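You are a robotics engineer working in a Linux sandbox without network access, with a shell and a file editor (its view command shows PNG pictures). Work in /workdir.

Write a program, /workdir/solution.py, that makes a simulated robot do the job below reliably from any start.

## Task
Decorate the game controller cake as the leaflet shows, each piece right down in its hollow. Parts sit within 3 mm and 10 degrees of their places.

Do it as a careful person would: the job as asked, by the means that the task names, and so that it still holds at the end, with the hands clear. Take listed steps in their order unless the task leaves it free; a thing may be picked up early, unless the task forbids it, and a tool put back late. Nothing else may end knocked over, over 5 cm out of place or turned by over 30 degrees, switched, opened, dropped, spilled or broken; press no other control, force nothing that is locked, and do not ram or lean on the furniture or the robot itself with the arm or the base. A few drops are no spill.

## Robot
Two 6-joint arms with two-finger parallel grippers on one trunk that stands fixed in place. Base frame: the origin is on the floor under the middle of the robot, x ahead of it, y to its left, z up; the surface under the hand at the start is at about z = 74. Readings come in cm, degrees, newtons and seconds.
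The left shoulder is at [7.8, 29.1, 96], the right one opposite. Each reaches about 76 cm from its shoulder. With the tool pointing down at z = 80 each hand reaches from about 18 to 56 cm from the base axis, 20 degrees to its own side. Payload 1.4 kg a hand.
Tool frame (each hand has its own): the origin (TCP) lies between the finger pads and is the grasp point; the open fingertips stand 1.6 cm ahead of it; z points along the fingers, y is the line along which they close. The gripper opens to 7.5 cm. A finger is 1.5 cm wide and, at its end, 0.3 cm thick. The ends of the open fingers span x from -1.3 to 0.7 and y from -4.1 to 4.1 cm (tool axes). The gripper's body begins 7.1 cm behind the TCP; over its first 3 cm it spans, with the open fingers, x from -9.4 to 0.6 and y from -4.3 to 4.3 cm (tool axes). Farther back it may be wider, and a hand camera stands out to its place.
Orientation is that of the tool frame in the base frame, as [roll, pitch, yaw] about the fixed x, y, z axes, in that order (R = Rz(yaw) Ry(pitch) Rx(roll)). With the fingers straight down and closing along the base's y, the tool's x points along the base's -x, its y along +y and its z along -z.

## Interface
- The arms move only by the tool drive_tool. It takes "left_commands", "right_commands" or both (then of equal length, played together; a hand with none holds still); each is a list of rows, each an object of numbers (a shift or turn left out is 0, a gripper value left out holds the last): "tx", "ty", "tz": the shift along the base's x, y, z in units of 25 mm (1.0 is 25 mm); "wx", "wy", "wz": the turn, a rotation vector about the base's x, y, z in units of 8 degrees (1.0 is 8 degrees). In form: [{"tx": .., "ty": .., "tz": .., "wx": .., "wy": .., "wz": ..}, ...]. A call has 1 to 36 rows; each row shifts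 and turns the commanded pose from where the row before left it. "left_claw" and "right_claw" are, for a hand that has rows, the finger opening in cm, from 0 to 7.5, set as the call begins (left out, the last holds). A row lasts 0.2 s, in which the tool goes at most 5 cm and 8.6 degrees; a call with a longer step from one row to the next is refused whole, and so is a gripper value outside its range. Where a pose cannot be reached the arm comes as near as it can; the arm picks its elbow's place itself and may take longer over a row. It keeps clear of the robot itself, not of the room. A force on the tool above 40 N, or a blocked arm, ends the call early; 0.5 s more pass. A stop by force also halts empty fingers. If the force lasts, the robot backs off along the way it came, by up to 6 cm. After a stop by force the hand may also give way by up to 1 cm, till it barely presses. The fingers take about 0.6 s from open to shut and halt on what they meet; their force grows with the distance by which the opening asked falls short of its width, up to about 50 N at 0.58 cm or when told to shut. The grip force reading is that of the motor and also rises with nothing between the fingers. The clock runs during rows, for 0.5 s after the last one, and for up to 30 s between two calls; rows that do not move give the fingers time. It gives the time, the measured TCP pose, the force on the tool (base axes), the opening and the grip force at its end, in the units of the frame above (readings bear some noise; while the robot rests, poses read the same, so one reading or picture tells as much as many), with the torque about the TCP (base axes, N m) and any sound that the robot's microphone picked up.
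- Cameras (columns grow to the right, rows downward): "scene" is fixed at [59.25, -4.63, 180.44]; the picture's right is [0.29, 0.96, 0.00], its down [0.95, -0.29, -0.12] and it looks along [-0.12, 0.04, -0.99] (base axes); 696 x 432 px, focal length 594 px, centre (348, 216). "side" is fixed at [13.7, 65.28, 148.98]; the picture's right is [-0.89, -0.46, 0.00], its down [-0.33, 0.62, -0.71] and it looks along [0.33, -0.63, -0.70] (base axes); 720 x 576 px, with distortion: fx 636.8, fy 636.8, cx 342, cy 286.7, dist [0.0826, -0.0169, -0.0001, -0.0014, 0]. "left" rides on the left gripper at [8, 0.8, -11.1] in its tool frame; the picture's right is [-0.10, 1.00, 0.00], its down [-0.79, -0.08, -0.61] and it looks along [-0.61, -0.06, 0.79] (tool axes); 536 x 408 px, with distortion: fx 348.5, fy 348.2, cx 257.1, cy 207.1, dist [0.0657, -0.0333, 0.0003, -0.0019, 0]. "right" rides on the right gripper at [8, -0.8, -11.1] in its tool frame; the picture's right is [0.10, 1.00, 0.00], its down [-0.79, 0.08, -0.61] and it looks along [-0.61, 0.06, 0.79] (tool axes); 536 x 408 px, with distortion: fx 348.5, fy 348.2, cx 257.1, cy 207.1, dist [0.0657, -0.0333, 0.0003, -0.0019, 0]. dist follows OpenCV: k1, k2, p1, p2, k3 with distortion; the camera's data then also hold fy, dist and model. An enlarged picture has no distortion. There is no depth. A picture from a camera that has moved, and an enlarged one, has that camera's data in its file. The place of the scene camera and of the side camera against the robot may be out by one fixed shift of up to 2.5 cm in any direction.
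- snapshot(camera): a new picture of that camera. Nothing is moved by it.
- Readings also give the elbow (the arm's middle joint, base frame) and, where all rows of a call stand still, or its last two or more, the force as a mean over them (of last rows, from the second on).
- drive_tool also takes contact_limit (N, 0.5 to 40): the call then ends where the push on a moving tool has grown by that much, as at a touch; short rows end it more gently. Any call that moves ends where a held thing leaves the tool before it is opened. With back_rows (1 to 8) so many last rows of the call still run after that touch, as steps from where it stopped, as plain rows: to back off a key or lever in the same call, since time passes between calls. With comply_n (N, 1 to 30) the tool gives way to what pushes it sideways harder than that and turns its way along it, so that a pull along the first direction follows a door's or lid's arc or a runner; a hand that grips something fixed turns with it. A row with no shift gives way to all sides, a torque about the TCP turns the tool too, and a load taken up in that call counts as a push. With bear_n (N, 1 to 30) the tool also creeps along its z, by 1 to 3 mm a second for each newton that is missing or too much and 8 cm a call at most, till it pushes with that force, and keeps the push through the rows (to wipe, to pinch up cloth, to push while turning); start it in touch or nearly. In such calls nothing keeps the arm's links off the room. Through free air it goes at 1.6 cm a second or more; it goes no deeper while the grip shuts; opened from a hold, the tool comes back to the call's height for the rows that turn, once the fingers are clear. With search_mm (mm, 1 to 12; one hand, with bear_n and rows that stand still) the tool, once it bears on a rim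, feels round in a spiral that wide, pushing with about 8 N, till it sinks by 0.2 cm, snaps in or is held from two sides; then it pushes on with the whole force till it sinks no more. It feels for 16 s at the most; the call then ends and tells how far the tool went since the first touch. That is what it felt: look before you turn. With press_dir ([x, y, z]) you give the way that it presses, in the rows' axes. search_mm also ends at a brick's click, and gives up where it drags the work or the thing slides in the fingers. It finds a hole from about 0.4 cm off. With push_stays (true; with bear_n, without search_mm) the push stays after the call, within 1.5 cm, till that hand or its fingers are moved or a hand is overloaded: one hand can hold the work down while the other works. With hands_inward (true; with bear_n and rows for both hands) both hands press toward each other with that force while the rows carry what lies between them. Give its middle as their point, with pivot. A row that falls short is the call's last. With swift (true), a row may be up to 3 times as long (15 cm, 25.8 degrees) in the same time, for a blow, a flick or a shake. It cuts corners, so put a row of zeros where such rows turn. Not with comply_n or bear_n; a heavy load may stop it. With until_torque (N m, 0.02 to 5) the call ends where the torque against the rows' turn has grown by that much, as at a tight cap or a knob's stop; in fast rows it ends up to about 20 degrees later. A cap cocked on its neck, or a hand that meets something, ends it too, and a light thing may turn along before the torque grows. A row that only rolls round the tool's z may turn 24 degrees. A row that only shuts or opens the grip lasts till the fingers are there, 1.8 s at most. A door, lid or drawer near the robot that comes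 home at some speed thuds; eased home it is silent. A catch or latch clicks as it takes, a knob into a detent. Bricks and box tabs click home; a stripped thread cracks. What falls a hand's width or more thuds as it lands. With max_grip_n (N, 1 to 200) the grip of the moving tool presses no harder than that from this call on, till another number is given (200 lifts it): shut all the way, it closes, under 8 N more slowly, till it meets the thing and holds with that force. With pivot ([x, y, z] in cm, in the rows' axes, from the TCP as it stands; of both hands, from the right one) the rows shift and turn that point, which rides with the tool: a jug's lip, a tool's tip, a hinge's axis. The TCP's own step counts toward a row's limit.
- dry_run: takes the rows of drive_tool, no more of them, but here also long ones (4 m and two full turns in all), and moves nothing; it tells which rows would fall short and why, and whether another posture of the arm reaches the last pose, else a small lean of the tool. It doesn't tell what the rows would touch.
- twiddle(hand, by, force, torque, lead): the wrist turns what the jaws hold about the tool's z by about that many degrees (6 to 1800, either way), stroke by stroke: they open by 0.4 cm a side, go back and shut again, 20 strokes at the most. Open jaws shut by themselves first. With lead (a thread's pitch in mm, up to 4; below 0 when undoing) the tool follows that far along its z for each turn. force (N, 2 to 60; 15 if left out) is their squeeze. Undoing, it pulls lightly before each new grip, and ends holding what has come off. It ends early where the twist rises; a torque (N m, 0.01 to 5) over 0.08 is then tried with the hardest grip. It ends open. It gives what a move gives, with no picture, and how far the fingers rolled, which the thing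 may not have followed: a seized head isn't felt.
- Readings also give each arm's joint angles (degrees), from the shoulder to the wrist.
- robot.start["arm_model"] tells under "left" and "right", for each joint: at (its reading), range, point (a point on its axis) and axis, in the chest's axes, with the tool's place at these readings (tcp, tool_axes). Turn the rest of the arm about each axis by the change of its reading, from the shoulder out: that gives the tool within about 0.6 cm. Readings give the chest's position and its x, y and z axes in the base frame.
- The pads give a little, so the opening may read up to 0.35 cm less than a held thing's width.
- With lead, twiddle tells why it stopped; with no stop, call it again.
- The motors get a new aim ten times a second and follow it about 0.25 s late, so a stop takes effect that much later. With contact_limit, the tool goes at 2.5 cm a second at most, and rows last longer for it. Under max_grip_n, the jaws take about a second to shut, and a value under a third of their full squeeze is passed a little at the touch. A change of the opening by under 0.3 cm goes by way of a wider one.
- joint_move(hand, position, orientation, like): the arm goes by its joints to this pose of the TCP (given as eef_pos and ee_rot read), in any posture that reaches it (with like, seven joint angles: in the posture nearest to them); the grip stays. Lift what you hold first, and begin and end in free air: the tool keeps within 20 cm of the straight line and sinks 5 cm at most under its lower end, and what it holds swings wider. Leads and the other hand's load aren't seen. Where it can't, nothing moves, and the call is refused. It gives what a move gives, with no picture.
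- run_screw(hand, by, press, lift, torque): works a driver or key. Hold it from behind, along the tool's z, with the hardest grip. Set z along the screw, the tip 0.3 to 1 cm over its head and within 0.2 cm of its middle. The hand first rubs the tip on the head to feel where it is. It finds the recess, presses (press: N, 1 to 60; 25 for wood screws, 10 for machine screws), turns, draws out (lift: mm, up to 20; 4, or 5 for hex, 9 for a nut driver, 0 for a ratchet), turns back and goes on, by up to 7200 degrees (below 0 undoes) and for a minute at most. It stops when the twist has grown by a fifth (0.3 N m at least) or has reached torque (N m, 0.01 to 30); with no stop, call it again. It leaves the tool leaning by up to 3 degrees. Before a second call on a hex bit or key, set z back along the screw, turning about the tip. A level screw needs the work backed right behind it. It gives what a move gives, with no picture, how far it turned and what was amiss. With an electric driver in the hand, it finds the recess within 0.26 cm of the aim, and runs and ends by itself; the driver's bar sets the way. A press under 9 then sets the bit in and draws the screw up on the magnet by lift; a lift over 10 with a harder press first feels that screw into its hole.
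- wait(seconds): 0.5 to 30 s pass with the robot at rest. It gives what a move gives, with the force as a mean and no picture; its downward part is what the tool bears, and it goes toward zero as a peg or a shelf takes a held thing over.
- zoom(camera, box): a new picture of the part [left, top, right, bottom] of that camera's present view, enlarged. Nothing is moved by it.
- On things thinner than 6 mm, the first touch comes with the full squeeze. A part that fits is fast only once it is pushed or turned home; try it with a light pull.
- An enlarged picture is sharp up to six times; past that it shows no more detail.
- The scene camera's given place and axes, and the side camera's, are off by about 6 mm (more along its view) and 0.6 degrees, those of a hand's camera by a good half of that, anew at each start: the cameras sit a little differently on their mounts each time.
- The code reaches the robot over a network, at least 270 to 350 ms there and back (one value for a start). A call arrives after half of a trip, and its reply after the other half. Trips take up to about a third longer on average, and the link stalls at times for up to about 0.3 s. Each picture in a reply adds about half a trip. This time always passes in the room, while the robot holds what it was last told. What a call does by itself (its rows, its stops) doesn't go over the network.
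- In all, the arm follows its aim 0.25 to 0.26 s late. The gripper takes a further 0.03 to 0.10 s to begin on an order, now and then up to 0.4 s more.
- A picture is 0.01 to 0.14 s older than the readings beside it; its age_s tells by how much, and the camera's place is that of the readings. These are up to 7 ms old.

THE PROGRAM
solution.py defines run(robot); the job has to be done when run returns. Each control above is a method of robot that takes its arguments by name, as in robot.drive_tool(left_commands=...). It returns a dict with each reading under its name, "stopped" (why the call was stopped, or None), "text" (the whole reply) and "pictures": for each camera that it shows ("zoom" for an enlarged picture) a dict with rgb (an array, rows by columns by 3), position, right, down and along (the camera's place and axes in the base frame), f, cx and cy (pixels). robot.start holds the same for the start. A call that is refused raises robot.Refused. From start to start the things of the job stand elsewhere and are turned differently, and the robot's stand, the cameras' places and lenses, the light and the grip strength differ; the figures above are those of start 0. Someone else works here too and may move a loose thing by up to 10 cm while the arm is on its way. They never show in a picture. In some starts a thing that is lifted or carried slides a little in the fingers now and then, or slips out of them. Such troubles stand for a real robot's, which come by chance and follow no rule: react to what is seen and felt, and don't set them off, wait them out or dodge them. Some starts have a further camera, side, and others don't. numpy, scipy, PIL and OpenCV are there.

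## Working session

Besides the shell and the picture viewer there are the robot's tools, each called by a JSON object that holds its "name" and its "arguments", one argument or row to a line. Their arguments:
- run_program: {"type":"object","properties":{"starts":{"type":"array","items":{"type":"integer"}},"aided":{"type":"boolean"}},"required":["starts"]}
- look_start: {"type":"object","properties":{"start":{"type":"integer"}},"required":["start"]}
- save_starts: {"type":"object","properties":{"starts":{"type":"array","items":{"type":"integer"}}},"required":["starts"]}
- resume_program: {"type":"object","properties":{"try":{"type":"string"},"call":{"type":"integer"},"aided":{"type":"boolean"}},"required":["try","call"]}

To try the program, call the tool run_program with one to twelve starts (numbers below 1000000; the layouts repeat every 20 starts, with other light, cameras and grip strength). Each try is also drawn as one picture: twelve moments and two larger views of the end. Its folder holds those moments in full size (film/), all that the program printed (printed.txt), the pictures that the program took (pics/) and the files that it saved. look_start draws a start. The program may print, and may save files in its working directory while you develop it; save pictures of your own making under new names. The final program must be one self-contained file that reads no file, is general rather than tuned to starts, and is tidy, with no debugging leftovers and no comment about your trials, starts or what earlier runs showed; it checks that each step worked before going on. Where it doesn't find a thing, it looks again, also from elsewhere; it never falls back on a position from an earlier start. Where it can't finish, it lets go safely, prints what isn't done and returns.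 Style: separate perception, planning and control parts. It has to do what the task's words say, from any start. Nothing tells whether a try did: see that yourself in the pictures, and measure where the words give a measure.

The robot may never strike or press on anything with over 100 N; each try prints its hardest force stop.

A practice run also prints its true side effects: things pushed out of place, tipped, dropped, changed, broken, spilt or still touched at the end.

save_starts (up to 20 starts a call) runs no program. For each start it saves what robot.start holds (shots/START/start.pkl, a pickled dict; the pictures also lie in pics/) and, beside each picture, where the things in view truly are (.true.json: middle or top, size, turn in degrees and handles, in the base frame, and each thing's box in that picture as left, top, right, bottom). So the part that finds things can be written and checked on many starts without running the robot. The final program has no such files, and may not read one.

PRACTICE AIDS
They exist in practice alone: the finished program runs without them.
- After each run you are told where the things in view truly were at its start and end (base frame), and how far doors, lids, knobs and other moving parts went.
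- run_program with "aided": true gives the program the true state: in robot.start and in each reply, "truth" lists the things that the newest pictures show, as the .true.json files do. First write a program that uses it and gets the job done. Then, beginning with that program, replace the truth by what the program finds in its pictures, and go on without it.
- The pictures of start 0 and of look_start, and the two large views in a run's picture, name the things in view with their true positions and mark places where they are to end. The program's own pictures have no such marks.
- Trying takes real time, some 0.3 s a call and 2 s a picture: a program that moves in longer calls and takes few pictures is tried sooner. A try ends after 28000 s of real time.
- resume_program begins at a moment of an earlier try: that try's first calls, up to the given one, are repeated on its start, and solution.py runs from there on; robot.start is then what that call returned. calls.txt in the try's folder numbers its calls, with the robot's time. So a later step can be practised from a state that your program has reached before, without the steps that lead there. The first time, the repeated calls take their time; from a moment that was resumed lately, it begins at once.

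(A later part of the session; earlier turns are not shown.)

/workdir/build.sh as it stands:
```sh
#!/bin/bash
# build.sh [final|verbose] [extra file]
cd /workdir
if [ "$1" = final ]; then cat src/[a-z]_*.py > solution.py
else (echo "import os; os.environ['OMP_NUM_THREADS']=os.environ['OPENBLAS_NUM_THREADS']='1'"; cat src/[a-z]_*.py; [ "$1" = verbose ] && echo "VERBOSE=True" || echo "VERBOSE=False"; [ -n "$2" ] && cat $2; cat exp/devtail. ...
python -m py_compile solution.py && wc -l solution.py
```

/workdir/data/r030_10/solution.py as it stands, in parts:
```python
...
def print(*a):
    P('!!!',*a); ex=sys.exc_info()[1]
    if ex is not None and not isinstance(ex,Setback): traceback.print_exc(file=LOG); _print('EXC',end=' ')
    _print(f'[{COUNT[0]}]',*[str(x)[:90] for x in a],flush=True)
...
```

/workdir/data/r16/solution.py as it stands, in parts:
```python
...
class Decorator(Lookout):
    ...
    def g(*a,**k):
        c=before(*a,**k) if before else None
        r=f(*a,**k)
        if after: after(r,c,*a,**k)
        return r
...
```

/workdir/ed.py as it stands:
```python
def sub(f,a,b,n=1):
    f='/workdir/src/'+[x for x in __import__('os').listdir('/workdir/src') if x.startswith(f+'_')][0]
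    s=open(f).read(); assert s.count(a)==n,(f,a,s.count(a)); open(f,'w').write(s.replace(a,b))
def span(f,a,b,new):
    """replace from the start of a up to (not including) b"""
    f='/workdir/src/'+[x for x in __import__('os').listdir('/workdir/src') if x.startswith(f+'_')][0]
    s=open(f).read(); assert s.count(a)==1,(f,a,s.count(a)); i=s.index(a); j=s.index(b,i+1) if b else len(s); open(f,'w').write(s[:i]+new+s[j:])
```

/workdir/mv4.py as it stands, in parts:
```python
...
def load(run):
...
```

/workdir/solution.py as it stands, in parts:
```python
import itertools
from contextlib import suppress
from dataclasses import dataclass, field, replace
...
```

```bash
cd /workdir && ./build.sh final && awk 'length>120' solution.py; grep -n -i -E "trial|debug|start [0-9]|earlier run|todo|open\(|pickle|truth|imwrite" solution.py; grep -n "print(" solution.py; python - <<'EOF'
import ast,re
s=open('/workdir/solution.py').read(); t=ast.parse(s)
names=[n.name for n in ast.walk(t) if isinstance(n,(ast.FunctionDef,ast.ClassDef))]
for n in t.body:
    if isinstance(n,ast.Assign):
        for x in n.targets: names+=[y.id for y in ast.walk(x) if isinstance(y,ast.Name)]
    if isinstance(n,(ast.Import,ast.ImportFrom)): names+=[a.asname or a.name for a in n.names]
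print('unused',[n for n in names if len(re.findall(r'\b'+n+r'\b',s))<2])
EOF
```

```text
2429 solution.py
887:def footprint(points, convex=True):
957:                start = max(starts, key=lambda start: teal[footprint(carry(start, BOARD.points))].sum())
964:            covers = [white[footprint(carry(start, HOLDER.points))].mean() for start in starts]
975:        clear = grown(footprint(carry(self.cake, TRAY)), 0.7) | (np.nan_to_num(votes).max(0) > 0.6)
977:            clear |= footprint(board.parts()[0])
998:        heights, top = self.bounds.copy(), footprint(carry(self.cake, CAKE_TOP), False)
999:        layers = [(footprint(part), part[:, 2].max()) for part in self.fixtures()[1:] + [BEAM]]
1009:            heights[grown(footprint(holder.parts()[0]), 0.3)] = holder.parts()[0][:, 2].min()
1011:            heights[footprint(carry(self.cake, hollow.rim_points()))] = self.cake[2, 3] - hollow.depth
1017:            region = footprint(part)
1262:    floors = np.unique(ground[footprint(carry(place, thing.shape.points))])
1610:        space = distances_from(~flat | footprint(carry(scene.cake, TRAY)))
2144:            print(f"{piece.name}: {mishap}")
2375:                print(f"{hollow.piece}: {mishap}")
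2386:                print(f"{hollow.piece}: {mishap}")
2424:            print(f"Interrupted: {mishap}")
2429:    print("Not in place: " + ", ".join(undone) if undone else "All pieces are in place.")
unused ['run', '__post_init__', '__getitem__']
```

```bash
cd /workdir && cat > e_tmp.py <<'EOF'
from ed import *
sub('a','''import itertools
from contextlib''','''"""Decorates the game controller cake in the leaflet's order: the cross, the bars, the buttons, the thumb sticks.

All things are found with the hands' cameras. One hand sets a piece in while the other's camera watches from the side.
"""

import itertools
from contextlib''')
EOF
python e_tmp.py && ./build.sh final && awk 'length>120' solution.py; cp solution.py data/final_r40.py; cp -r src data/src_r40
cat > check.py <<'EOF'
"""check.py: cake x y yaw, then name x y z yaw ... on each line of stdin"""
import sys,numpy as np
H=dict(cross=[(-8.8,2.5)],bar=[(2,3.7),(-2,3.7)],orange=[(6.3,2.5)],pink=[(8.8,5)],green=[(11.3,2.5)],yellow=[(8.8,0)],stick=[(4,-2.3),(-4,-2.3)])
order='pink green yellow orange cross bar stick bar stick'.split()
for line in sys.stdin:
    s,rest=line.split(':'); g=[list(map(float,x.split())) for x in rest.split(';')]; x,y,a=g[0]; c,si=np.cos(np.radians(a)),np.sin(np.radians(a)); R=np.array([[c,-si],[si,c]]); e=[];t=[]
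    for n,p in zip(order,g[1:]):
        e.append(min(np.linalg.norm(R@h+[x,y]-p[:2]) for h in H[n]))
        if len(p)>2: m=90 if n=='cross' else 180; t.append(abs((p[2]-a+m/2)%m-m/2))
    print(s,len(e),'worst %.1f mm'%(10*max(e)),order[int(np.argmax(e))],'worst turn',max(t))
EOF
```

```text
2434 solution.py
```

{"name": "run_program", "arguments": {
  "starts": [160,161,162,163,164,165,166]
}}

```text
start 160: the program ran to its end; ended at 1158 s after 610 calls; force stops 0; side effects: none; picture: runs/040_start160/film.png
truly, at the start (base frame, cm): controller cake middle [52.2, 2.0, 77.0], turned -88.0 degrees; pink sugar button middle [48.4, -15.7, 75.0], turned -161.0 degrees; green sugar button middle [63.9, -20.9, 75.0], turned -156.0 degrees; yellow sugar button middle [58.1, -36.9, 75.0], turned 139.0 degrees; orange sugar button middle [37.9, -26.6, 75.0], turned 19.0 degrees; sugar cross middle [44.3, 38.8, 75.9], turned -108.0 degrees; sugar bar middle [38.4, 26.1, 74.9], turned 84.0 degrees; chocolate thumb stick middle [50.8, 26.9, 77.4], turned -21.0 degrees; sugar bar middle [36.5, 30.6, 74.9], turned -129.0 degrees; chocolate thumb stick middle [36.3, 15.3, 76.4], turned 73.0 degrees; red sugar button middle [46.5, -30.5, 75.9], turned 90.0 degrees; button board middle [51.5, -26.5, 74.5], turned -90.0 degrees; stick board middle [52.4, 30.8, 75.4], turned -90.0 degrees
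truly, at the end (base frame, cm): controller cake middle [52.2, 2.0, 77.0], turned -88.0 degrees; pink sugar button middle [57.3, -6.7, 80.3], turned 136.0 degrees; green sugar button middle [54.9, -9.2, 80.3], turned -151.0 degrees; yellow sugar button middle [52.5, -6.7, 80.4], turned -133.0 degrees; orange sugar button middle [54.7, -4.2, 80.3], turned 43.0 degrees; sugar cross middle [54.3, 10.9, 80.3], turned -89.0 degrees; sugar bar middle [55.8, 0.2, 80.3], turned 93.0 degrees; chocolate thumb stick middle [49.7, 6.0, 80.4], turned -42.0 degrees; sugar bar middle [55.7, 4.2, 80.3], turned -88.0 degrees; chocolate thumb stick middle [49.9, -2.1, 80.4], turned 57.0 degrees; red sugar button middle [46.5, -30.5, 75.9], turned 90.0 degrees; button board middle [51.5, -26.5, 74.5], turned -90.0 degrees; stick board middle [52.4, 30.8, 75.4], turned -90.0 degrees
green button: the green button is no longer where it was
All pieces are in place.

start 161: the program ran to its end; ended at 920 s after 508 calls; force stops 0; side effects: none; picture: runs/040_start161/film.png
truly, at the start (base frame, cm): controller cake middle [53.3, 2.0, 77.0], turned 89.0 degrees; pink sugar button middle [59.0, -33.9, 75.9], turned 126.0 degrees; green sugar button middle [54.5, -18.1, 75.9], turned -71.0 degrees; yellow sugar button middle [51.5, -23.3, 75.9], turned 65.0 degrees; orange sugar button middle [63.0, -31.4, 75.0], turned -1.0 degrees; sugar cross middle [38.5, 38.1, 75.5], turned -30.0 degrees; sugar bar middle [53.8, 41.9, 74.9], turned 57.0 degrees; chocolate thumb stick middle [52.1, 36.5, 77.4], turned 161.0 degrees; sugar bar middle [52.0, 21.7, 75.9], turned 170.0 degrees; chocolate thumb stick middle [65.3, 30.8, 76.4], turned 7.0 degrees; red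 sugar button middle [46.5, -30.5, 75.9], turned 90.0 degrees; stick board middle [49.7, 29.9, 75.4], turned -91.0 degrees; button board middle [51.5, -26.5, 74.5], turned -90.0 degrees; folded blue t-shirt middle [49.2, 77.1, 77.1], turned -89.0 degrees
truly, at the end (base frame, cm): controller cake middle [53.3, 2.0, 77.0], turned 89.0 degrees; pink sugar button middle [48.4, 10.8, 80.3], turned 154.0 degrees; green sugar button middle [51.0, 13.3, 80.3], turned -53.0 degrees; yellow sugar button middle [53.5, 10.7, 80.4], turned 92.0 degrees; orange sugar button middle [50.9, 8.3, 80.3], turned 43.0 degrees; sugar cross middle [50.7, -6.8, 80.3], turned 0.0 degrees; sugar bar middle [49.7, 4.0, 80.3], turned -93.0 degrees; chocolate thumb stick middle [55.8, 5.9, 80.4], turned 113.0 degrees; sugar bar middle [49.6, 0.1, 80.3], turned 90.0 degrees; chocolate thumb stick middle [55.5, -2.1, 80.4], turned -30.0 degrees; red sugar button middle [46.5, -30.5, 75.9], turned 90.0 degrees; stick board middle [49.7, 29.9, 75.4], turned -91.0 degrees; button board middle [51.5, -26.5, 74.5], turned -90.0 degrees
All pieces are in place.

start 162: the program ran to its end; ended at 1184 s after 624 calls; force stops 0; side effects: none; picture: runs/040_start162/film.png
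truly, at the start (base frame, cm): controller cake middle [52.8, -2.0, 77.0], turned -88.0 degrees; pink sugar button middle [48.4, -21.5, 75.0], turned -162.0 degrees; green sugar button middle [37.9, 0.4, 75.0], turned -95.0 degrees; yellow sugar button middle [42.5, -25.8, 75.9], turned -133.0 degrees; orange sugar button middle [53.3, -44.1, 75.0], turned -149.0 degrees; sugar cross middle [42.6, 37.1, 74.9], turned 36.0 degrees; sugar bar middle [43.0, 25.9, 75.9], turned -161.0 degrees; chocolate thumb stick middle [62.5, 29.3, 76.4], turned 79.0 degrees; sugar bar middle [53.7, 18.7, 75.9], turned 111.0 degrees; chocolate thumb stick middle [62.5, 18.2, 76.4], turned 135.0 degrees; red sugar button middle [46.5, -35.5, 75.9], turned 90.0 degrees; folded blue t-shirt middle [49.2, 72.1, 77.1], turned -89.0 degrees; button board middle [51.5, -31.5, 74.5], turned -90.0 degrees; stick board middle [51.5, 24.5, 75.4], turned -90.0 degrees; folded navy t-shirt middle [49.5, 72.5, 75.0], turned -91.0 degrees
truly, at the end (base frame, cm): controller cake middle [52.8, -2.0, 77.0], turned -88.0 degrees; pink sugar button middle [57.8, -10.6, 80.3], turned -157.0 degrees; green sugar button middle [55.4, -13.2, 80.3], turned -119.0 degrees; yellow sugar button middle [52.8, -10.8, 80.4], turned -16.0 degrees; orange sugar button middle [55.3, -8.2, 80.3], turned -115.0 degrees; sugar cross middle [55.0, 6.9, 80.3], turned 92.0 degrees; sugar bar middle [56.4, -3.8, 80.3], turned -87.0 degrees; chocolate thumb stick middle [50.5, -6.0, 80.4], turned 45.0 degrees; sugar bar middle [56.4, 0.1, 80.3], turned 92.0 degrees; chocolate thumb stick middle [50.2, 2.0, 80.4], turned 126.0 degrees; red sugar button middle [46.5, -35.5, 75.9], turned 90.0 degrees; button board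 middle [51.5, -31.5, 74.5], turned -90.0 degrees; stick board middle [51.5, 24.5, 75.4], turned -90.0 degrees
pink button: the pink button won't go into its hollow
All pieces are in place.

start 163: the program ran to its end; ended at 1060 s after 564 calls; force stops 0; side effects: none; picture: runs/040_start163/film.png
truly, at the start (base frame, cm): controller cake middle [46.6, 4.4, 77.0], turned -178.0 degrees; pink sugar button middle [52.2, -11.6, 75.9], turned 118.0 degrees; green sugar button middle [38.0, -10.5, 75.0], turned -31.0 degrees; yellow sugar button middle [55.4, -26.8, 75.0], turned 63.0 degrees; orange sugar button middle [60.1, -26.4, 75.0], turned -31.0 degrees; sugar cross middle [53.4, 53.0, 74.9], turned -43.0 degrees; sugar bar middle [44.7, 49.4, 74.9], turned -8.0 degrees; chocolate thumb stick middle [36.1, 30.5, 76.4], turned 93.0 degrees; sugar bar middle [36.4, 19.6, 74.9], turned 62.0 degrees; chocolate thumb stick middle [62.3, 21.7, 76.4], turned 30.0 degrees; red sugar button middle [46.5, -20.5, 75.9], turned 90.0 degrees; button board middle [51.5, -16.5, 74.5], turned -90.0 degrees; stick board middle [51.5, 34.6, 75.4], turned -88.0 degrees
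truly, at the end (base frame, cm): controller cake middle [46.6, 4.4, 77.0], turned -178.0 degrees; pink sugar button middle [37.9, -0.9, 80.3], turned -115.0 degrees; green sugar button middle [35.4, 1.5, 80.3], turned 15.0 degrees; yellow sugar button middle [37.7, 4.2, 80.4], turned 97.0 degrees; orange sugar button middle [40.3, 1.8, 80.3], turned 80.0 degrees; sugar cross middle [55.5, 2.4, 80.3], turned -88.0 degrees; sugar bar middle [44.7, 0.8, 80.3], turned 2.0 degrees; chocolate thumb stick middle [42.5, 6.7, 80.4], turned 57.0 degrees; sugar bar middle [48.8, 0.9, 80.3], turned 5.0 degrees; chocolate thumb stick middle [50.6, 7.0, 80.4], turned -115.0 degrees; red sugar button middle [46.5, -20.5, 75.9], turned 90.0 degrees; stick board middle [51.5, 34.6, 75.4], turned -88.0 degrees; button board middle [51.5, -16.5, 74.5], turned -90.0 degrees
All pieces are in place.

start 164: the program ran to its end; ended at 1114 s after 605 calls; force stops 0; side effects: none; picture: runs/040_start164/film.png
truly, at the start (base frame, cm): controller cake middle [45.7, -9.5, 77.0], turned 172.0 degrees; pink sugar button middle [55.6, -47.2, 75.0], turned -1.0 degrees; green sugar button middle [44.7, -26.5, 75.0], turned 146.0 degrees; yellow sugar button middle [60.1, -26.1, 75.0], turned -56.0 degrees; orange sugar button middle [53.2, -25.4, 75.0], turned 87.0 degrees; sugar cross middle [45.2, 31.7, 74.9], turned -59.0 degrees; sugar bar middle [40.4, 24.8, 74.9], turned 40.0 degrees; chocolate thumb stick middle [54.3, 19.9, 77.4], turned -142.0 degrees; sugar bar middle [50.6, 26.0, 75.9], turned 180.0 degrees; chocolate thumb stick middle [58.5, 12.4, 77.4], turned -149.0 degrees; red sugar button middle [46.5, -40.5, 75.9], turned 90.0 degrees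; button board middle [51.5, -36.5, 74.5], turned -90.0 degrees; folded blue t-shirt middle [49.2, 67.1, 77.1], turned -89.0 degrees; folded navy t-shirt middle [49.5, 67.5, 75.0], turned -91.0 degrees; stick board middle [51.5, 19.5, 75.4], turned -90.0 degrees
truly, at the end (base frame, cm): controller cake middle [45.7, -9.5, 77.0], turned 172.0 degrees; pink sugar button middle [36.2, -13.1, 80.3], turned -9.0 degrees; green sugar button middle [34.1, -10.3, 80.3], turned 103.0 degrees; yellow sugar button middle [36.9, -8.2, 80.4], turned -81.0 degrees; orange sugar button middle [39.0, -11.0, 80.3], turned -166.0 degrees; sugar cross middle [54.1, -13.1, 80.3], turned -98.0 degrees; sugar bar middle [47.1, -13.3, 80.3], turned -8.0 degrees; chocolate thumb stick middle [42.0, -6.5, 80.4], turned -173.0 degrees; sugar bar middle [43.2, -12.8, 80.3], turned 172.0 degrees; chocolate thumb stick middle [50.0, -7.7, 80.4], turned -157.0 degrees; red sugar button middle [46.5, -40.5, 75.9], turned 90.0 degrees; button board middle [51.5, -36.5, 74.5], turned -90.0 degrees; stick board middle [51.5, 19.5, 75.4], turned -90.0 degrees
All pieces are in place.

start 165: the program ran to its end; ended at 939 s after 523 calls; force stops 0; side effects: none; picture: runs/040_start165/film.png
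truly, at the start (base frame, cm): controller cake middle [47.2, 5.2, 77.0], turned -90.0 degrees; pink sugar button middle [62.8, -14.9, 75.0], turned 132.0 degrees; green sugar button middle [59.5, -20.4, 75.9], turned -84.0 degrees; yellow sugar button middle [62.8, -24.5, 75.0], turned -170.0 degrees; orange sugar button middle [55.3, -34.6, 75.0], turned -72.0 degrees; sugar cross middle [48.7, 44.2, 75.6], turned 151.0 degrees; sugar bar middle [38.6, 34.1, 74.9], turned 78.0 degrees; chocolate thumb stick middle [52.7, 26.4, 77.4], turned -179.0 degrees; sugar bar middle [40.8, 42.6, 75.4], turned -12.0 degrees; chocolate thumb stick middle [56.7, 46.0, 76.4], turned -10.0 degrees; stick board middle [51.5, 34.5, 75.4], turned -90.0 degrees; red sugar button middle [46.5, -25.5, 75.9], turned 90.0 degrees; button board middle [51.5, -21.5, 74.5], turned -90.0 degrees
truly, at the end (base frame, cm): controller cake middle [47.2, 5.2, 77.0], turned -90.0 degrees; pink sugar button middle [52.0, -3.8, 80.3], turned 147.0 degrees; green sugar button middle [49.4, -6.2, 80.3], turned -77.0 degrees; yellow sugar button middle [47.0, -3.7, 80.4], turned -177.0 degrees; orange sugar button middle [49.5, -1.2, 80.3], turned -38.0 degrees; sugar cross middle [49.6, 14.0, 80.3], turned 89.0 degrees; sugar bar middle [50.8, 7.1, 80.3], turned -89.0 degrees; chocolate thumb stick middle [44.9, 9.2, 80.4], turned 154.0 degrees; sugar bar middle [50.7, 3.1, 80.3], turned -91.0 degrees; chocolate thumb stick middle [44.8, 1.2, 80.4], turned -60.0 degrees; red sugar button middle [46.5, -25.5, 75.9], turned 90.0 degrees; stick board middle [51.5, 34.5, 75.4], turned -90.0 degrees; button board middle [51.5, -21.5, 74.5], turned -90.0 degrees
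All pieces are in place.

start 166: the program ran to its end; ended at 1005 s after 540 calls; force stops 0; side effects: none; picture: runs/040_start166/film.png
truly, at the start (base frame, cm): controller cake middle [52.5, -4.6, 77.0], turned -87.0 degrees; pink sugar button middle [40.3, -32.2, 75.0], turned 27.0 degrees; green sugar button middle [36.0, -18.4, 75.0], turned -110.0 degrees; yellow sugar button middle [50.3, -25.6, 75.9], turned 63.0 degrees; orange sugar button middle [63.3, -25.3, 75.0], turned 10.0 degrees; sugar cross middle [54.6, 36.5, 74.9], turned 24.0 degrees; sugar bar middle [40.4, 25.7, 74.6], turned -16.0 degrees; chocolate thumb stick middle [45.9, 35.0, 76.4], turned -41.0 degrees; sugar bar middle [38.8, -5.3, 74.9], turned -110.0 degrees; chocolate thumb stick middle [35.9, 8.1, 76.4], turned 103.0 degrees; red sugar button middle [46.5, -35.5, 75.9], turned 90.0 degrees; button board middle [51.5, -31.5, 74.5], turned -90.0 degrees; stick board middle [51.5, 24.5, 75.4], turned -90.0 degrees
truly, at the end (base frame, cm): controller cake middle [52.5, -4.6, 77.0], turned -87.0 degrees; pink sugar button middle [57.7, -13.2, 80.3], turned 54.0 degrees; green sugar button middle [55.3, -15.9, 80.3], turned -120.0 degrees; yellow sugar button middle [52.8, -13.4, 80.4], turned 176.0 degrees; orange sugar button middle [55.2, -10.8, 80.3], turned 19.0 degrees; sugar cross middle [54.4, 4.3, 80.3], turned 93.0 degrees; sugar bar middle [56.1, -2.4, 80.3], turned 93.0 degrees; chocolate thumb stick middle [49.9, -0.7, 80.4], turned -79.0 degrees; sugar bar middle [56.1, -6.5, 80.3], turned -87.0 degrees; chocolate thumb stick middle [50.3, -8.7, 80.4], turned 63.0 degrees; red sugar button middle [46.5, -35.5, 75.9], turned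 90.0 degrees; button board middle [51.5, -31.5, 74.5], turned -90.0 degrees; stick board middle [51.5, 24.5, 75.4], turned -90.0 degrees
All pieces are in place.
```

```bash
cd /workdir && python check.py <<'EOF'
160: 52.2 2.0 -88; 57.3 -6.7; 54.9 -9.2; 52.5 -6.7; 54.7 -4.2; 54.3 10.9 -89; 55.8 0.2 93; 49.7 6.0; 55.7 4.2 -88; 49.9 -2.1
161: 53.3 2.0 89; 48.4 10.8; 51.0 13.3; 53.5 10.7; 50.9 8.3; 50.7 -6.8 0; 49.7 4.0 -93; 55.8 5.9; 49.6 0.1 90; 55.5 -2.1
162: 52.8 -2.0 -88; 57.8 -10.6; 55.4 -13.2; 52.8 -10.8; 55.3 -8.2; 55.0 6.9 92; 56.4 -3.8 -87; 50.5 -6.0; 56.4 0.1 92; 50.2 2.0
163: 46.6 4.4 -178; 37.9 -0.9; 35.4 1.5; 37.7 4.2; 40.3 1.8; 55.5 2.4 -88; 44.7 0.8 2; 42.5 6.7; 48.8 0.9 5; 50.6 7.0
164: 45.7 -9.5 172; 36.2 -13.1; 34.1 -10.3; 36.9 -8.2; 39.0 -11.0; 54.1 -13.1 -98; 47.1 -13.3 -8; 42.0 -6.5; 43.2 -12.8 172; 50.0 -7.7
165: 47.2 5.2 -90; 52.0 -3.8; 49.4 -6.2; 47.0 -3.7; 49.5 -1.2; 49.6 14.0 89; 50.8 7.1 -89; 44.9 9.2; 50.7 3.1 -91; 44.8 1.2
166: 52.5 -4.6 -87; 57.7 -13.2; 55.3 -15.9; 52.8 -13.4; 55.2 -10.8; 54.4 4.3 93; 56.1 -2.4 93; 49.9 -0.7; 56.1 -6.5 -87; 50.3 -8.7
EOF
```

```text
160 9 worst 2.2 mm pink worst turn 1.0
161 9 worst 1.4 mm stick worst turn 2.0
162 9 worst 3.1 mm yellow worst turn 1.0
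163 9 worst 1.9 mm cross worst turn 3.0
164 9 worst 1.8 mm stick worst turn 0.0
165 9 worst 3.2 mm green worst turn 1.0
166 9 worst 3.2 mm green worst turn 0.0
```

{"name": "run_program", "arguments": {
  "starts": [167,168,169,172,176,177,178,179]
}}

```text
start 167: the program ran to its end; ended at 1068 s after 594 calls; force stops 0; side effects: none; picture: runs/041_start167/film.png
truly, at the start (base frame, cm): controller cake middle [52.8, 1.2, 77.0], turned -91.0 degrees; pink sugar button middle [49.5, -22.5, 75.9], turned 71.0 degrees; green sugar button middle [36.5, -1.0, 75.0], turned 53.0 degrees; yellow sugar button middle [63.7, -29.3, 75.0], turned -141.0 degrees; orange sugar button middle [56.1, -39.2, 75.0], turned 67.0 degrees; sugar cross middle [43.5, 38.2, 75.9], turned -98.0 degrees; sugar bar middle [38.0, 2.7, 74.9], turned -180.0 degrees; chocolate thumb stick middle [51.5, 31.5, 77.4], turned -60.0 degrees; sugar bar middle [59.0, 22.9, 75.9], turned 34.0 degrees; chocolate thumb stick middle [64.4, 29.7, 76.4], turned -139.0 degrees; red sugar button middle [46.5, -30.5, 75.9], turned 90.0 degrees; button board middle [51.5, -26.5, 74.5], turned -90.0 degrees; stick board middle [52.9, 30.4, 75.4], turned -86.0 degrees
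truly, at the end (base frame, cm): controller cake middle [52.8, 1.2, 77.0], turned -91.0 degrees; pink sugar button middle [57.6, -7.7, 80.3], turned 89.0 degrees; green sugar button middle [55.0, -10.2, 80.3], turned 40.0 degrees; yellow sugar button middle [52.6, -7.7, 80.4], turned -133.0 degrees; orange sugar button middle [55.1, -5.2, 80.3], turned 77.0 degrees; sugar cross middle [55.3, 10.0, 80.3], turned -91.0 degrees; sugar bar middle [56.4, 3.2, 80.3], turned -90.0 degrees; chocolate thumb stick middle [50.5, 5.2, 80.4], turned -86.0 degrees; sugar bar middle [56.3, -0.8, 80.3], turned 90.0 degrees; chocolate thumb stick middle [50.4, -2.7, 80.4], turned -175.0 degrees; red sugar button middle [46.5, -30.5, 75.9], turned 90.0 degrees; button board middle [51.5, -26.5, 74.5], turned -90.0 degrees; stick board middle [52.9, 30.4, 75.4], turned -86.0 degrees
yellow button: the fingers are held up beside the yellow button
All pieces are in place.

start 168: the program ran to its end; ended at 900 s after 485 calls; force stops 0; side effects: none; picture: runs/041_start168/film.png
truly, at the start (base frame, cm): controller cake middle [51.7, 7.0, 77.0], turned -91.0 degrees; pink sugar button middle [38.1, -20.9, 75.0], turned 111.0 degrees; green sugar button middle [36.6, -5.9, 75.0], turned 109.0 degrees; yellow sugar button middle [59.7, -29.8, 75.9], turned -172.0 degrees; orange sugar button middle [62.5, -20.2, 75.0], turned -3.0 degrees; sugar cross middle [47.2, 46.3, 74.9], turned 31.0 degrees; sugar bar middle [36.9, 5.6, 74.9], turned 31.0 degrees; chocolate thumb stick middle [36.6, 26.3, 76.4], turned -146.0 degrees; sugar bar middle [59.6, 37.2, 75.9], turned -105.0 degrees; chocolate thumb stick middle [52.3, 37.0, 77.4], turned -37.0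 degrees; red sugar button middle [46.5, -25.5, 75.9], turned 90.0 degrees; stick board middle [51.5, 34.5, 75.4], turned -90.0 degrees; button board middle [51.5, -21.5, 74.5], turned -90.0 degrees
truly, at the end (base frame, cm): controller cake middle [51.7, 7.0, 77.0], turned -91.0 degrees; pink sugar button middle [56.5, -1.9, 80.3], turned 119.0 degrees; green sugar button middle [54.0, -4.4, 80.3], turned 106.0 degrees; yellow sugar button middle [51.5, -1.9, 80.4], turned -159.0 degrees; orange sugar button middle [54.0, 0.6, 80.3], turned 13.0 degrees; sugar cross middle [54.2, 15.7, 80.3], turned 89.0 degrees; sugar bar middle [55.3, 9.0, 80.3], turned 90.0 degrees; chocolate thumb stick middle [49.4, 11.0, 80.4], turned -161.0 degrees; sugar bar middle [55.4, 4.9, 80.3], turned -90.0 degrees; chocolate thumb stick middle [49.3, 3.0, 80.4], turned -68.0 degrees; red sugar button middle [46.5, -25.5, 75.9], turned 90.0 degrees; stick board middle [51.5, 34.5, 75.4], turned -90.0 degrees; button board middle [51.5, -21.5, 74.5], turned -90.0 degrees
All pieces are in place.

start 169: the program ran to its end; ended at 1312 s after 655 calls; force stops 0; side effects: none; picture: runs/041_start169/film.png
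truly, at the start (base frame, cm): controller cake middle [40.4, 13.5, 77.0], turned 172.0 degrees; pink sugar button middle [46.0, -5.7, 75.0], turned 5.0 degrees; green sugar button middle [52.2, -20.1, 75.9], turned -171.0 degrees; yellow sugar button middle [63.1, -23.5, 75.0], turned 86.0 degrees; orange sugar button middle [53.3, -23.8, 75.9], turned -111.0 degrees; sugar cross middle [63.7, 46.7, 74.9], turned -34.0 degrees; sugar bar middle [47.9, 47.7, 75.9], turned -47.0 degrees; chocolate thumb stick middle [56.7, 51.4, 76.4], turned -128.0 degrees; sugar bar middle [46.0, 29.9, 75.4], turned -56.0 degrees; chocolate thumb stick middle [34.7, 35.2, 76.4], turned -144.0 degrees; stick board middle [51.5, 39.5, 75.4], turned -90.0 degrees; red sugar button middle [46.5, -20.5, 75.9], turned 90.0 degrees; button board middle [51.5, -16.5, 74.5], turned -90.0 degrees
truly, at the end (base frame, cm): controller cake middle [40.4, 13.5, 77.0], turned 172.0 degrees; pink sugar button middle [31.0, 9.9, 80.3], turned 27.0 degrees; green sugar button middle [28.9, 12.6, 80.3], turned 99.0 degrees; yellow sugar button middle [31.8, 14.7, 80.3], turned -69.0 degrees; orange sugar button middle [33.9, 12.0, 80.3], turned 102.0 degrees; sugar cross middle [48.8, 10.0, 80.3], turned -98.0 degrees; sugar bar middle [37.9, 10.2, 80.3], turned -8.0 degrees; chocolate thumb stick middle [36.8, 16.4, 80.4], turned 176.0 degrees; sugar bar middle [42.0, 9.6, 80.3], turned -8.0 degrees; chocolate thumb stick middle [44.8, 15.4, 80.4], turned 105.0 degrees; red sugar button middle [46.5, -20.5, 75.9], turned 90.0 degrees; stick board middle [51.5, 39.5, 75.4], turned -90.0 degrees; button board middle [51.5, -16.5, 74.5], turned -90.0 degrees
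All pieces are in place.

start 172: the program ran to its end; ended at 983 s after 540 calls; force stops 0; side effects: none; picture: runs/041_start172/film.png
truly, at the start (base frame, cm): controller cake middle [52.4, -7.5, 77.0], turned -93.0 degrees; pink sugar button middle [56.2, -48.1, 75.0], turned -55.0 degrees; green sugar button middle [58.6, -42.8, 75.9], turned 10.0 degrees; yellow sugar button middle [61.2, -46.6, 75.0], turned -136.0 degrees; orange sugar button middle [53.0, -30.9, 75.9], turned -169.0 degrees; sugar cross middle [48.9, 31.9, 74.9], turned -87.0 degrees; sugar bar middle [36.5, -16.2, 74.9], turned -59.0 degrees; chocolate thumb stick middle [48.0, 15.7, 77.4], turned 139.0 degrees; sugar bar middle [41.1, 20.3, 75.4], turned 148.0 degrees; chocolate thumb stick middle [36.8, 10.8, 76.4], turned 175.0 degrees; red sugar button middle [46.5, -40.5, 75.9], turned 90.0 degrees; stick board middle [51.5, 19.5, 75.4], turned -90.0 degrees; button board middle [51.5, -36.5, 74.5], turned -90.0 degrees
truly, at the end (base frame, cm): controller cake middle [52.4, -7.5, 77.0], turned -93.0 degrees; pink sugar button middle [56.9, -16.6, 80.3], turned -17.0 degrees; green sugar button middle [54.2, -18.9, 80.3], turned 19.0 degrees; yellow sugar button middle [51.8, -16.3, 80.4], turned -80.0 degrees; orange sugar button middle [54.5, -13.9, 80.3], turned -153.0 degrees; sugar cross middle [55.3, 1.2, 80.3], turned -3.0 degrees; sugar bar middle [56.1, -5.6, 80.3], turned -92.0 degrees; chocolate thumb stick middle [50.3, -3.4, 80.4], turned 122.0 degrees; sugar bar middle [55.9, -9.7, 80.3], turned 87.0 degrees; chocolate thumb stick middle [49.9, -11.4, 80.4], turned 131.0 degrees; red sugar button middle [46.5, -40.5, 75.9],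 turned 90.0 degrees; button board middle [51.5, -36.5, 74.5], turned -90.0 degrees; stick board middle [51.5, 19.5, 75.4], turned -90.0 degrees
All pieces are in place.

start 176: the program ran to its end; ended at 1166 s after 594 calls; force stops 0; side effects: none; picture: runs/041_start176/film.png
truly, at the start (base frame, cm): controller cake middle [42.5, 1.3, 77.0], turned -80.0 degrees; pink sugar button middle [60.6, -38.5, 75.0], turned 73.0 degrees; green sugar button middle [59.4, -19.7, 75.9], turned -55.0 degrees; yellow sugar button middle [40.7, -21.4, 75.0], turned 9.0 degrees; orange sugar button middle [55.5, -34.3, 75.9], turned 11.0 degrees; sugar cross middle [47.5, 41.5, 74.9], turned -47.0 degrees; sugar bar middle [64.4, 28.7, 74.9], turned 171.0 degrees; chocolate thumb stick middle [39.1, 26.6, 76.4], turned -57.0 degrees; sugar bar middle [55.6, 41.2, 74.6], turned -121.0 degrees; chocolate thumb stick middle [45.2, 23.1, 77.4], turned -103.0 degrees; red sugar button middle [46.5, -30.5, 75.9], turned 90.0 degrees; button board middle [51.5, -26.5, 74.5], turned -90.0 degrees; stick board middle [51.5, 29.5, 75.4], turned -90.0 degrees; folded blue t-shirt middle [49.2, 77.1, 77.1], turned -89.0 degrees; folded navy t-shirt middle [49.5, 77.5, 75.0], turned -91.0 degrees
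truly, at the end (base frame, cm): controller cake middle [42.5, 1.3, 77.0], turned -80.0 degrees; pink sugar button middle [48.8, -6.6, 80.3], turned 115.0 degrees; green sugar button middle [46.8, -9.4, 80.3], turned -32.0 degrees; yellow sugar button middle [43.8, -7.4, 80.4], turned 37.0 degrees; orange sugar button middle [45.8, -4.5, 80.3], turned 35.0 degrees; sugar cross middle [43.4, 10.4, 80.3], turned 10.0 degrees; sugar bar middle [46.3, -0.1, 80.3], turned 100.0 degrees; chocolate thumb stick middle [39.5, 4.8, 80.4], turned 128.0 degrees; sugar bar middle [45.6, 4.0, 80.3], turned 100.0 degrees; chocolate thumb stick middle [40.8, -3.0, 80.4], turned -134.0 degrees; red sugar button middle [46.5, -30.5, 75.9], turned 90.0 degrees; stick board middle [51.5, 29.5, 75.4], turned -90.0 degrees; button board middle [51.5, -26.5, 74.5], turned -90.0 degrees
stick: the stick is no longer where it was
All pieces are in place.

start 177: the program ran to its end; ended at 1066 s after 573 calls; force stops 0; side effects: none; picture: runs/041_start177/film.png
truly, at the start (base frame, cm): controller cake middle [51.5, 6.5, 77.0], turned -90.0 degrees; pink sugar button middle [38.6, -15.8, 75.0], turned 159.0 degrees; green sugar button middle [64.7, -3.3, 75.0], turned -143.0 degrees; yellow sugar button middle [37.7, 1.0, 75.0], turned 128.0 degrees; orange sugar button middle [56.5, -35.4, 75.0], turned 104.0 degrees; sugar cross middle [43.2, 35.5, 75.9], turned 6.0 degrees; sugar bar middle [38.2, 23.4, 74.9], turned 55.0 degrees; chocolate thumb stick middle [53.8, 35.4, 77.4], turned 173.0 degrees; sugar bar middle [62.5, 37.3, 74.6], turned -120.0 degrees; chocolate thumb stick middle [51.1, 45.6, 76.4], turned 59.0 degrees; red sugar button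 middle [48.8, -25.1, 75.9], turned 91.0 degrees; stick board middle [51.3, 34.9, 75.4], turned -95.0 degrees; button board middle [53.7, -21.0, 74.5], turned -89.0 degrees
truly, at the end (base frame, cm): controller cake middle [51.5, 6.5, 77.0], turned -90.0 degrees; pink sugar button middle [56.3, -2.3, 80.3], turned 179.0 degrees; green sugar button middle [53.8, -4.8, 80.3], turned -180.0 degrees; yellow sugar button middle [51.4, -2.4, 80.4], turned 110.0 degrees; orange sugar button middle [53.8, 0.2, 80.3], turned 139.0 degrees; sugar cross middle [53.8, 15.4, 80.3], turned 0.0 degrees; sugar bar middle [55.1, 4.5, 80.3], turned 90.0 degrees; chocolate thumb stick middle [49.0, 2.5, 80.4], turned 143.0 degrees; sugar bar middle [55.1, 8.5, 80.3], turned -91.0 degrees; chocolate thumb stick middle [49.0, 10.5, 80.4], turned 31.0 degrees; red sugar button middle [48.8, -25.1, 75.9], turned 91.0 degrees; stick board middle [51.3, 34.9, 75.4], turned -95.0 degrees; button board middle [53.7, -21.0, 74.5], turned -89.0 degrees
All pieces are in place.

start 178: the program ran to its end; ended at 887 s after 503 calls; force stops 0; side effects: none; picture: runs/041_start178/film.png
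truly, at the start (base frame, cm): controller cake middle [52.4, 1.8, 77.0], turned -88.0 degrees; pink sugar button middle [58.5, -25.9, 75.9], turned -157.0 degrees; green sugar button middle [59.5, -19.6, 75.9], turned -130.0 degrees; yellow sugar button middle [37.8, 1.6, 75.0], turned 50.0 degrees; orange sugar button middle [53.3, -29.4, 75.9], turned -128.0 degrees; sugar cross middle [37.0, 33.1, 74.9], turned 91.0 degrees; sugar bar middle [56.2, 22.2, 75.9], turned -140.0 degrees; chocolate thumb stick middle [35.6, 10.7, 76.4], turned -139.0 degrees; sugar bar middle [37.6, 23.3, 74.9], turned -110.0 degrees; chocolate thumb stick middle [62.4, 29.3, 76.4], turned -2.0 degrees; red sugar button middle [46.5, -30.5, 75.9], turned 90.0 degrees; button board middle [51.5, -26.5, 74.5], turned -90.0 degrees; stick board middle [51.3, 29.6, 75.4], turned -88.0 degrees; folded blue t-shirt middle [49.2, 77.1, 77.1], turned -89.0 degrees; folded navy t-shirt middle [49.5, 77.5, 75.0], turned -91.0 degrees
truly, at the end (base frame, cm): controller cake middle [52.4, 1.8, 77.0], turned -88.0 degrees; pink sugar button middle [57.7, -6.8, 80.3], turned -147.0 degrees; green sugar button middle [55.2, -9.5, 80.3], turned -110.0 degrees; yellow sugar button middle [52.7, -7.1, 80.4], turned 26.0 degrees; orange sugar button middle [55.1, -4.5, 80.3], turned -92.0 degrees; sugar cross middle [54.5, 10.7, 80.3], turned 93.0 degrees; sugar bar middle [56.2, 0.0, 80.3], turned -85.0 degrees; chocolate thumb stick middle [50.2, -2.4, 80.4], turned -151.0 degrees; sugar bar middle [56.0, 4.0, 80.3], turned -89.0 degrees; chocolate thumb stick middle [49.9, 5.7, 80.4], turned -28.0 degrees; red sugar button middle [46.5, -30.5, 75.9], turned 90.0 degrees; stick board middle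 [51.3, 29.6, 75.4], turned -88.0 degrees; button board middle [51.5, -26.5, 74.5], turned -90.0 degrees
All pieces are in place.

start 179: the program ran to its end; ended at 1158 s after 605 calls; force stops 0; side effects: none; picture: runs/041_start179/film.png
truly, at the start (base frame, cm): controller cake middle [51.5, 11.5, 77.0], turned -90.0 degrees; pink sugar button middle [40.0, -10.7, 75.0], turned 13.0 degrees; green sugar button middle [56.1, -28.8, 74.9], turned 105.0 degrees; yellow sugar button middle [51.9, -15.7, 75.9], turned -161.0 degrees; orange sugar button middle [44.0, -7.4, 75.0], turned -175.0 degrees; sugar cross middle [51.9, 42.3, 75.9], turned 175.0 degrees; sugar bar middle [64.8, 41.4, 74.9], turned 11.0 degrees; chocolate thumb stick middle [35.8, 21.8, 76.4], turned 18.0 degrees; sugar bar middle [41.1, 38.3, 75.4], turned 167.0 degrees; chocolate thumb stick middle [43.3, 51.6, 76.4], turned -125.0 degrees; red sugar button middle [47.5, -21.8, 75.9], turned 94.0 degrees; stick board middle [51.9, 39.1, 75.4], turned -92.0 degrees; button board middle [52.2, -17.4, 74.5], turned -86.0 degrees
truly, at the end (base frame, cm): controller cake middle [51.5, 11.5, 77.0], turned -90.0 degrees; pink sugar button middle [56.4, 2.6, 80.3], turned 19.0 degrees; green sugar button middle [53.8, 0.2, 80.3], turned -137.0 degrees; yellow sugar button middle [51.3, 2.7, 80.4], turned 176.0 degrees; orange sugar button middle [53.8, 5.2, 80.3], turned -86.0 degrees; sugar cross middle [53.9, 20.2, 80.3], turned 180.0 degrees; sugar bar middle [55.0, 9.5, 80.3], turned -90.0 degrees; chocolate thumb stick middle [49.1, 15.5, 80.4], turned 14.0 degrees; sugar bar middle [55.0, 13.6, 80.3], turned -90.0 degrees; chocolate thumb stick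 middle [49.1, 7.5, 80.4], turned 169.0 degrees; red sugar button middle [47.5, -21.8, 75.9], turned 94.0 degrees; stick board middle [51.9, 39.1, 75.4], turned -92.0 degrees; button board middle [52.2, -17.4, 74.5], turned -86.0 degrees
All pieces are in place.
```

```bash
cd /workdir && cat > data/final_ends.txt <<'EOF'
160: 52.2 2.0 -88; 57.3 -6.7; 54.9 -9.2; 52.5 -6.7; 54.7 -4.2; 54.3 10.9 -89; 55.8 0.2 93; 49.7 6.0; 55.7 4.2 -88; 49.9 -2.1
161: 53.3 2.0 89; 48.4 10.8; 51.0 13.3; 53.5 10.7; 50.9 8.3; 50.7 -6.8 0; 49.7 4.0 -93; 55.8 5.9; 49.6 0.1 90; 55.5 -2.1
162: 52.8 -2.0 -88; 57.8 -10.6; 55.4 -13.2; 52.8 -10.8; 55.3 -8.2; 55.0 6.9 92; 56.4 -3.8 -87; 50.5 -6.0; 56.4 0.1 92; 50.2 2.0
163: 46.6 4.4 -178; 37.9 -0.9; 35.4 1.5; 37.7 4.2; 40.3 1.8; 55.5 2.4 -88; 44.7 0.8 2; 42.5 6.7; 48.8 0.9 5; 50.6 7.0
164: 45.7 -9.5 172; 36.2 -13.1; 34.1 -10.3; 36.9 -8.2; 39.0 -11.0; 54.1 -13.1 -98; 47.1 -13.3 -8; 42.0 -6.5; 43.2 -12.8 172; 50.0 -7.7
165: 47.2 5.2 -90; 52.0 -3.8; 49.4 -6.2; 47.0 -3.7; 49.5 -1.2; 49.6 14.0 89; 50.8 7.1 -89; 44.9 9.2; 50.7 3.1 -91; 44.8 1.2
166: 52.5 -4.6 -87; 57.7 -13.2; 55.3 -15.9; 52.8 -13.4; 55.2 -10.8; 54.4 4.3 93; 56.1 -2.4 93; 49.9 -0.7; 56.1 -6.5 -87; 50.3 -8.7
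167: 52.8 1.2 -91; 57.6 -7.7; 55.0 -10.2; 52.6 -7.7; 55.1 -5.2; 55.3 10.0 -91; 56.4 3.2 -90; 50.5 5.2; 56.3 -0.8 90; 50.4 -2.7
168: 51.7 7.0 -91; 56.5 -1.9; 54.0 -4.4; 51.5 -1.9; 54.0 0.6; 54.2 15.7 89; 55.3 9.0 90; 49.4 11.0; 55.4 4.9 -90; 49.3 3.0
169: 40.4 13.5 172; 31.0 9.9; 28.9 12.6; 31.8 14.7; 33.9 12.0; 48.8 10.0 -98; 37.9 10.2 -8; 36.8 16.4; 42.0 9.6 -8; 44.8 15.4
172: 52.4 -7.5 -93; 56.9 -16.6; 54.2 -18.9; 51.8 -16.3; 54.5 -13.9; 55.3 1.2 -3; 56.1 -5.6 -92; 50.3 -3.4; 55.9 -9.7 87; 49.9 -11.4
176: 42.5 1.3 -80; 48.8 -6.6; 46.8 -9.4; 43.8 -7.4; 45.8 -4.5; 43.4 10.4 10; 46.3 -0.1 100; 39.5 4.8; 45.6 4.0 100; 40.8 -3.0
177: 51.5 6.5 -90; 56.3 -2.3; 53.8 -4.8; 51.4 -2.4; 53.8 0.2; 53.8 15.4 0; 55.1 4.5 90; 49.0 2.5; 55.1 8.5 -91; 49.0 10.5
178: 52.4 1.8 -88; 57.7 -6.8; 55.2 -9.5; 52.7 -7.1; 55.1 -4.5; 54.5 10.7 93; 56.2 0.0 -85; 50.2 -2.4; 56.0 4.0 -89; 49.9 5.7
179: 51.5 11.5 -90; 56.4 2.6; 53.8 0.2; 51.3 2.7; 53.8 5.2; 53.9 20.2 180; 55.0 9.5 -90; 49.1 15.5; 55.0 13.6 -90; 49.1 7.5
EOF
python - <<'EOF'
import numpy as np
np.set_printoptions(precision=1,suppress=True)
H=dict(cross=[(-8.8,2.5)],bar=[(2,3.7),(-2,3.7)],orange=[(6.3,2.5)],pink=[(8.8,5)],green=[(11.3,2.5)],yellow=[(8.8,0)],stick=[(4,-2.3),(-4,-2.3)])
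order='pink green yellow orange cross bar stick bar stick'.split(); E=[];S=[]
for line in open('/workdir/data/final_ends.txt'):
    s,rest=line.split(':'); g=[list(map(float,x.split())) for x in rest.split(';')]; x,y,a=g[0]; c,si=np.cos(np.radians(a)),np.sin(np.radians(a)); R=np.array([[c,-si],[si,c]])
    E.append([10*min((R.T@(np.array(p[:2])-[x,y])-h for h in H[n]),key=np.linalg.norm) for n,p in zip(order,g[1:])]); S.append((s,a))
E=np.array(E); m=E.mean((0,1)); print('common offset in cake frame, mm',m)
for s,e in zip(S,E): print(s,'mean',e.mean(0),'worst raw %.1f'%np.linalg.norm(e,axis=1).max(),'less common offset %.1f'%np.linalg.norm(e-m,axis=1).max())
EOF
python check.py < data/final_ends.txt | awk '{print $NF}' | sort -n | tail -1
grep -n -E "Hollow\(|^BUTTON|^CROSS|^BAR|^STICK|^TRAY|^CAKE" -A1 src/b_models.py | cut -c1-150; python -c "
import json;d=json.load(open('/workdir/shots/134/pics/000_scene.true.json'));print(json.dumps(d)[:900])"
```

```text
common offset in cake frame, mm [ 0.1 -1.1]
('160', -88.0) mean [-0.3 -1.3] worst raw 2.2 less common offset 1.5
('161', 89.0) mean [-0.5 -0.3] worst raw 1.4 less common offset 1.9
('162', -88.0) mean [-0.3 -1.8] worst raw 3.1 less common offset 2.0
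('163', -178.0) mean [ 0.1 -1.1] worst raw 1.9 less common offset 1.3
('164', 172.0) mean [ 0.6 -1. ] worst raw 1.8 less common offset 1.2
('165', -90.0) mean [ 0.8 -1.6] worst raw 3.2 less common offset 2.1
('166', -87.0) mean [ 0.3 -1.5] worst raw 3.2 less common offset 2.2
('167', -91.0) mean [ 0.1 -0.9] worst raw 1.8 less common offset 1.2
('168', -91.0) mean [ 0.4 -0.6] worst raw 1.6 less common offset 1.5
('169', 172.0) mean [-0.5 -0.9] worst raw 2.1 less common offset 1.7
('172', -93.0) mean [-0.  -0.7] worst raw 1.4 less common offset 1.2
('176', -80.0) mean [-0.1 -1.5] worst raw 2.6 less common offset 1.5
('177', -90.0) mean [ 0.  -1.7] worst raw 2.2 less common offset 1.4
('178', -88.0) mean [ 0.3 -0.4] worst raw 1.3 less common offset 1.6
('179', -90.0) mean [ 0.1 -1.6] worst raw 2.2 less common offset 1.4
3.0
59:BUTTON = Shape([revolved([(0.87, -0.95), (0.995, -0.79), (0.995, 0.66), (0.76, 0.9), (0, 0.96)])],
60-               alike=yaws(36), rests=(EZ, EX, -EZ), round=True,
--
64:BAR = Shape([rounded_box((2.6, 1.2, 1.8), 0.15)],
65-            alike=np.r_[yaws(2), yaws(2) @ OVER], rests=(EZ, EY, EX),
--
69:CROSS = Shape([rounded_box((5, 1.7, 1.8), 0.15), rounded_box((1.7, 5, 1.8), 0.15)],
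70-              alike=np.r_[yaws(4), yaws(4) @ OVER], rests=(EZ, EX, unit([1, 1, 0])),
--
73:STICK = Shape([revolved([(1.6, 1.35), (1.6, 2.2), (1.25, 2.43)]),
74-               revolved([(0.55, -2.45), (0.7, -2.3), (0.7, 1.35)])],
--
124:    [Hollow("cross", (-8.8, 2.5), 0.6, quarters([(2.58, -0.93), (2.58, 0.93), (0.93, 0.93)]))],
125:    [Hollow("bar", (x, 3.7), 0.6, SLOT) for x in (-2, 2)],
126:    [Hollow(colour + " button", place, 0.6, ring(1.08)) for colour, place in
127-     (("orange", (6.3, 2.5)), ("pink", (8.8, 5)), ("green", (11.3, 2.5)), ("yellow", (8.8, 0)))],
128:    [Hollow("stick", (x, -2.3), 2.0, ring(0.78)) for x in (-4, 4)],
129-]
--
133:CAKE_HALF = np.array([(0, -5.7), (6.5, -6), (7.8, -6.4), (9.9, -8.2), (11.2, -8.5), (12.7, -8.2), (13.8, -7),
134-                      (14.2, -4.3), (13.6, 2.9), (12.6, 5.7), (11.4, 7), (9.5, 7.9), (7.5, 7.95), (3.5, 6.9)])
135:CAKE_TOP = np.c_[np.r_[CAKE_HALF, CAKE_HALF[:0:-1] * [-1, 1]], np.zeros(2 * len(CAKE_HALF) - 1)]
136:CAKE_BODY = np.r_[CAKE_TOP, CAKE_TOP * 1.05 - (CAKE_HEIGHT - TRAY_HEIGHT) * EZ]
137:TRAY = rounded_box((32, 21, TRAY_HEIGHT), 0) + (TRAY_HEIGHT / 2 - CAKE_HEIGHT) * EZ
138-
{"time_s": 0.0, "things": [{"name": "controller cake", "centre": [51.9, 0.9, 77.0], "size": [32.0, 21.0, 6.0], "yaw": -87.0, "tilt": 0, "foot_top_z": [74.0, 80.0], "box": [237, 128, 414, 264]}, {"name": "pink sugar button", "centre": [62.1, -34.9, 75.0], "size": [2.0, 2.0, 1.9], "yaw": 32.0, "tilt": 0, "foot_top_z": [74.0, 75.9], "box": [477, 108, 488, 120]}, {"name": "green sugar button", "centre": [53.8, -18.4, 75.9], "size": [2.0, 2.0, 1.9], "yaw": 11.0, "tilt": 0, "foot_top_z": [75.0, 76.9], "box": [410, 160, 421, 171]}, {"name": "yellow sugar button", "centre": [54.7, -32.6, 75.9], "size": [2.0, 2.0, 1.9], "yaw": -156.0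, "tilt": 0, "foot_top_z": [75.0, 76.9], "box": [476, 142, 488, 154]}, {"name": "orange sugar button", "centre": [43.3, -26.9, 75.9], "size": [2.0, 2.0, 1.9], "yaw": -163.0, "tilt": 0, "foot_top_z": [75.0, 76.9], "box": [463, 201, 474, 213]}, {"name": "sugar cross", "
```

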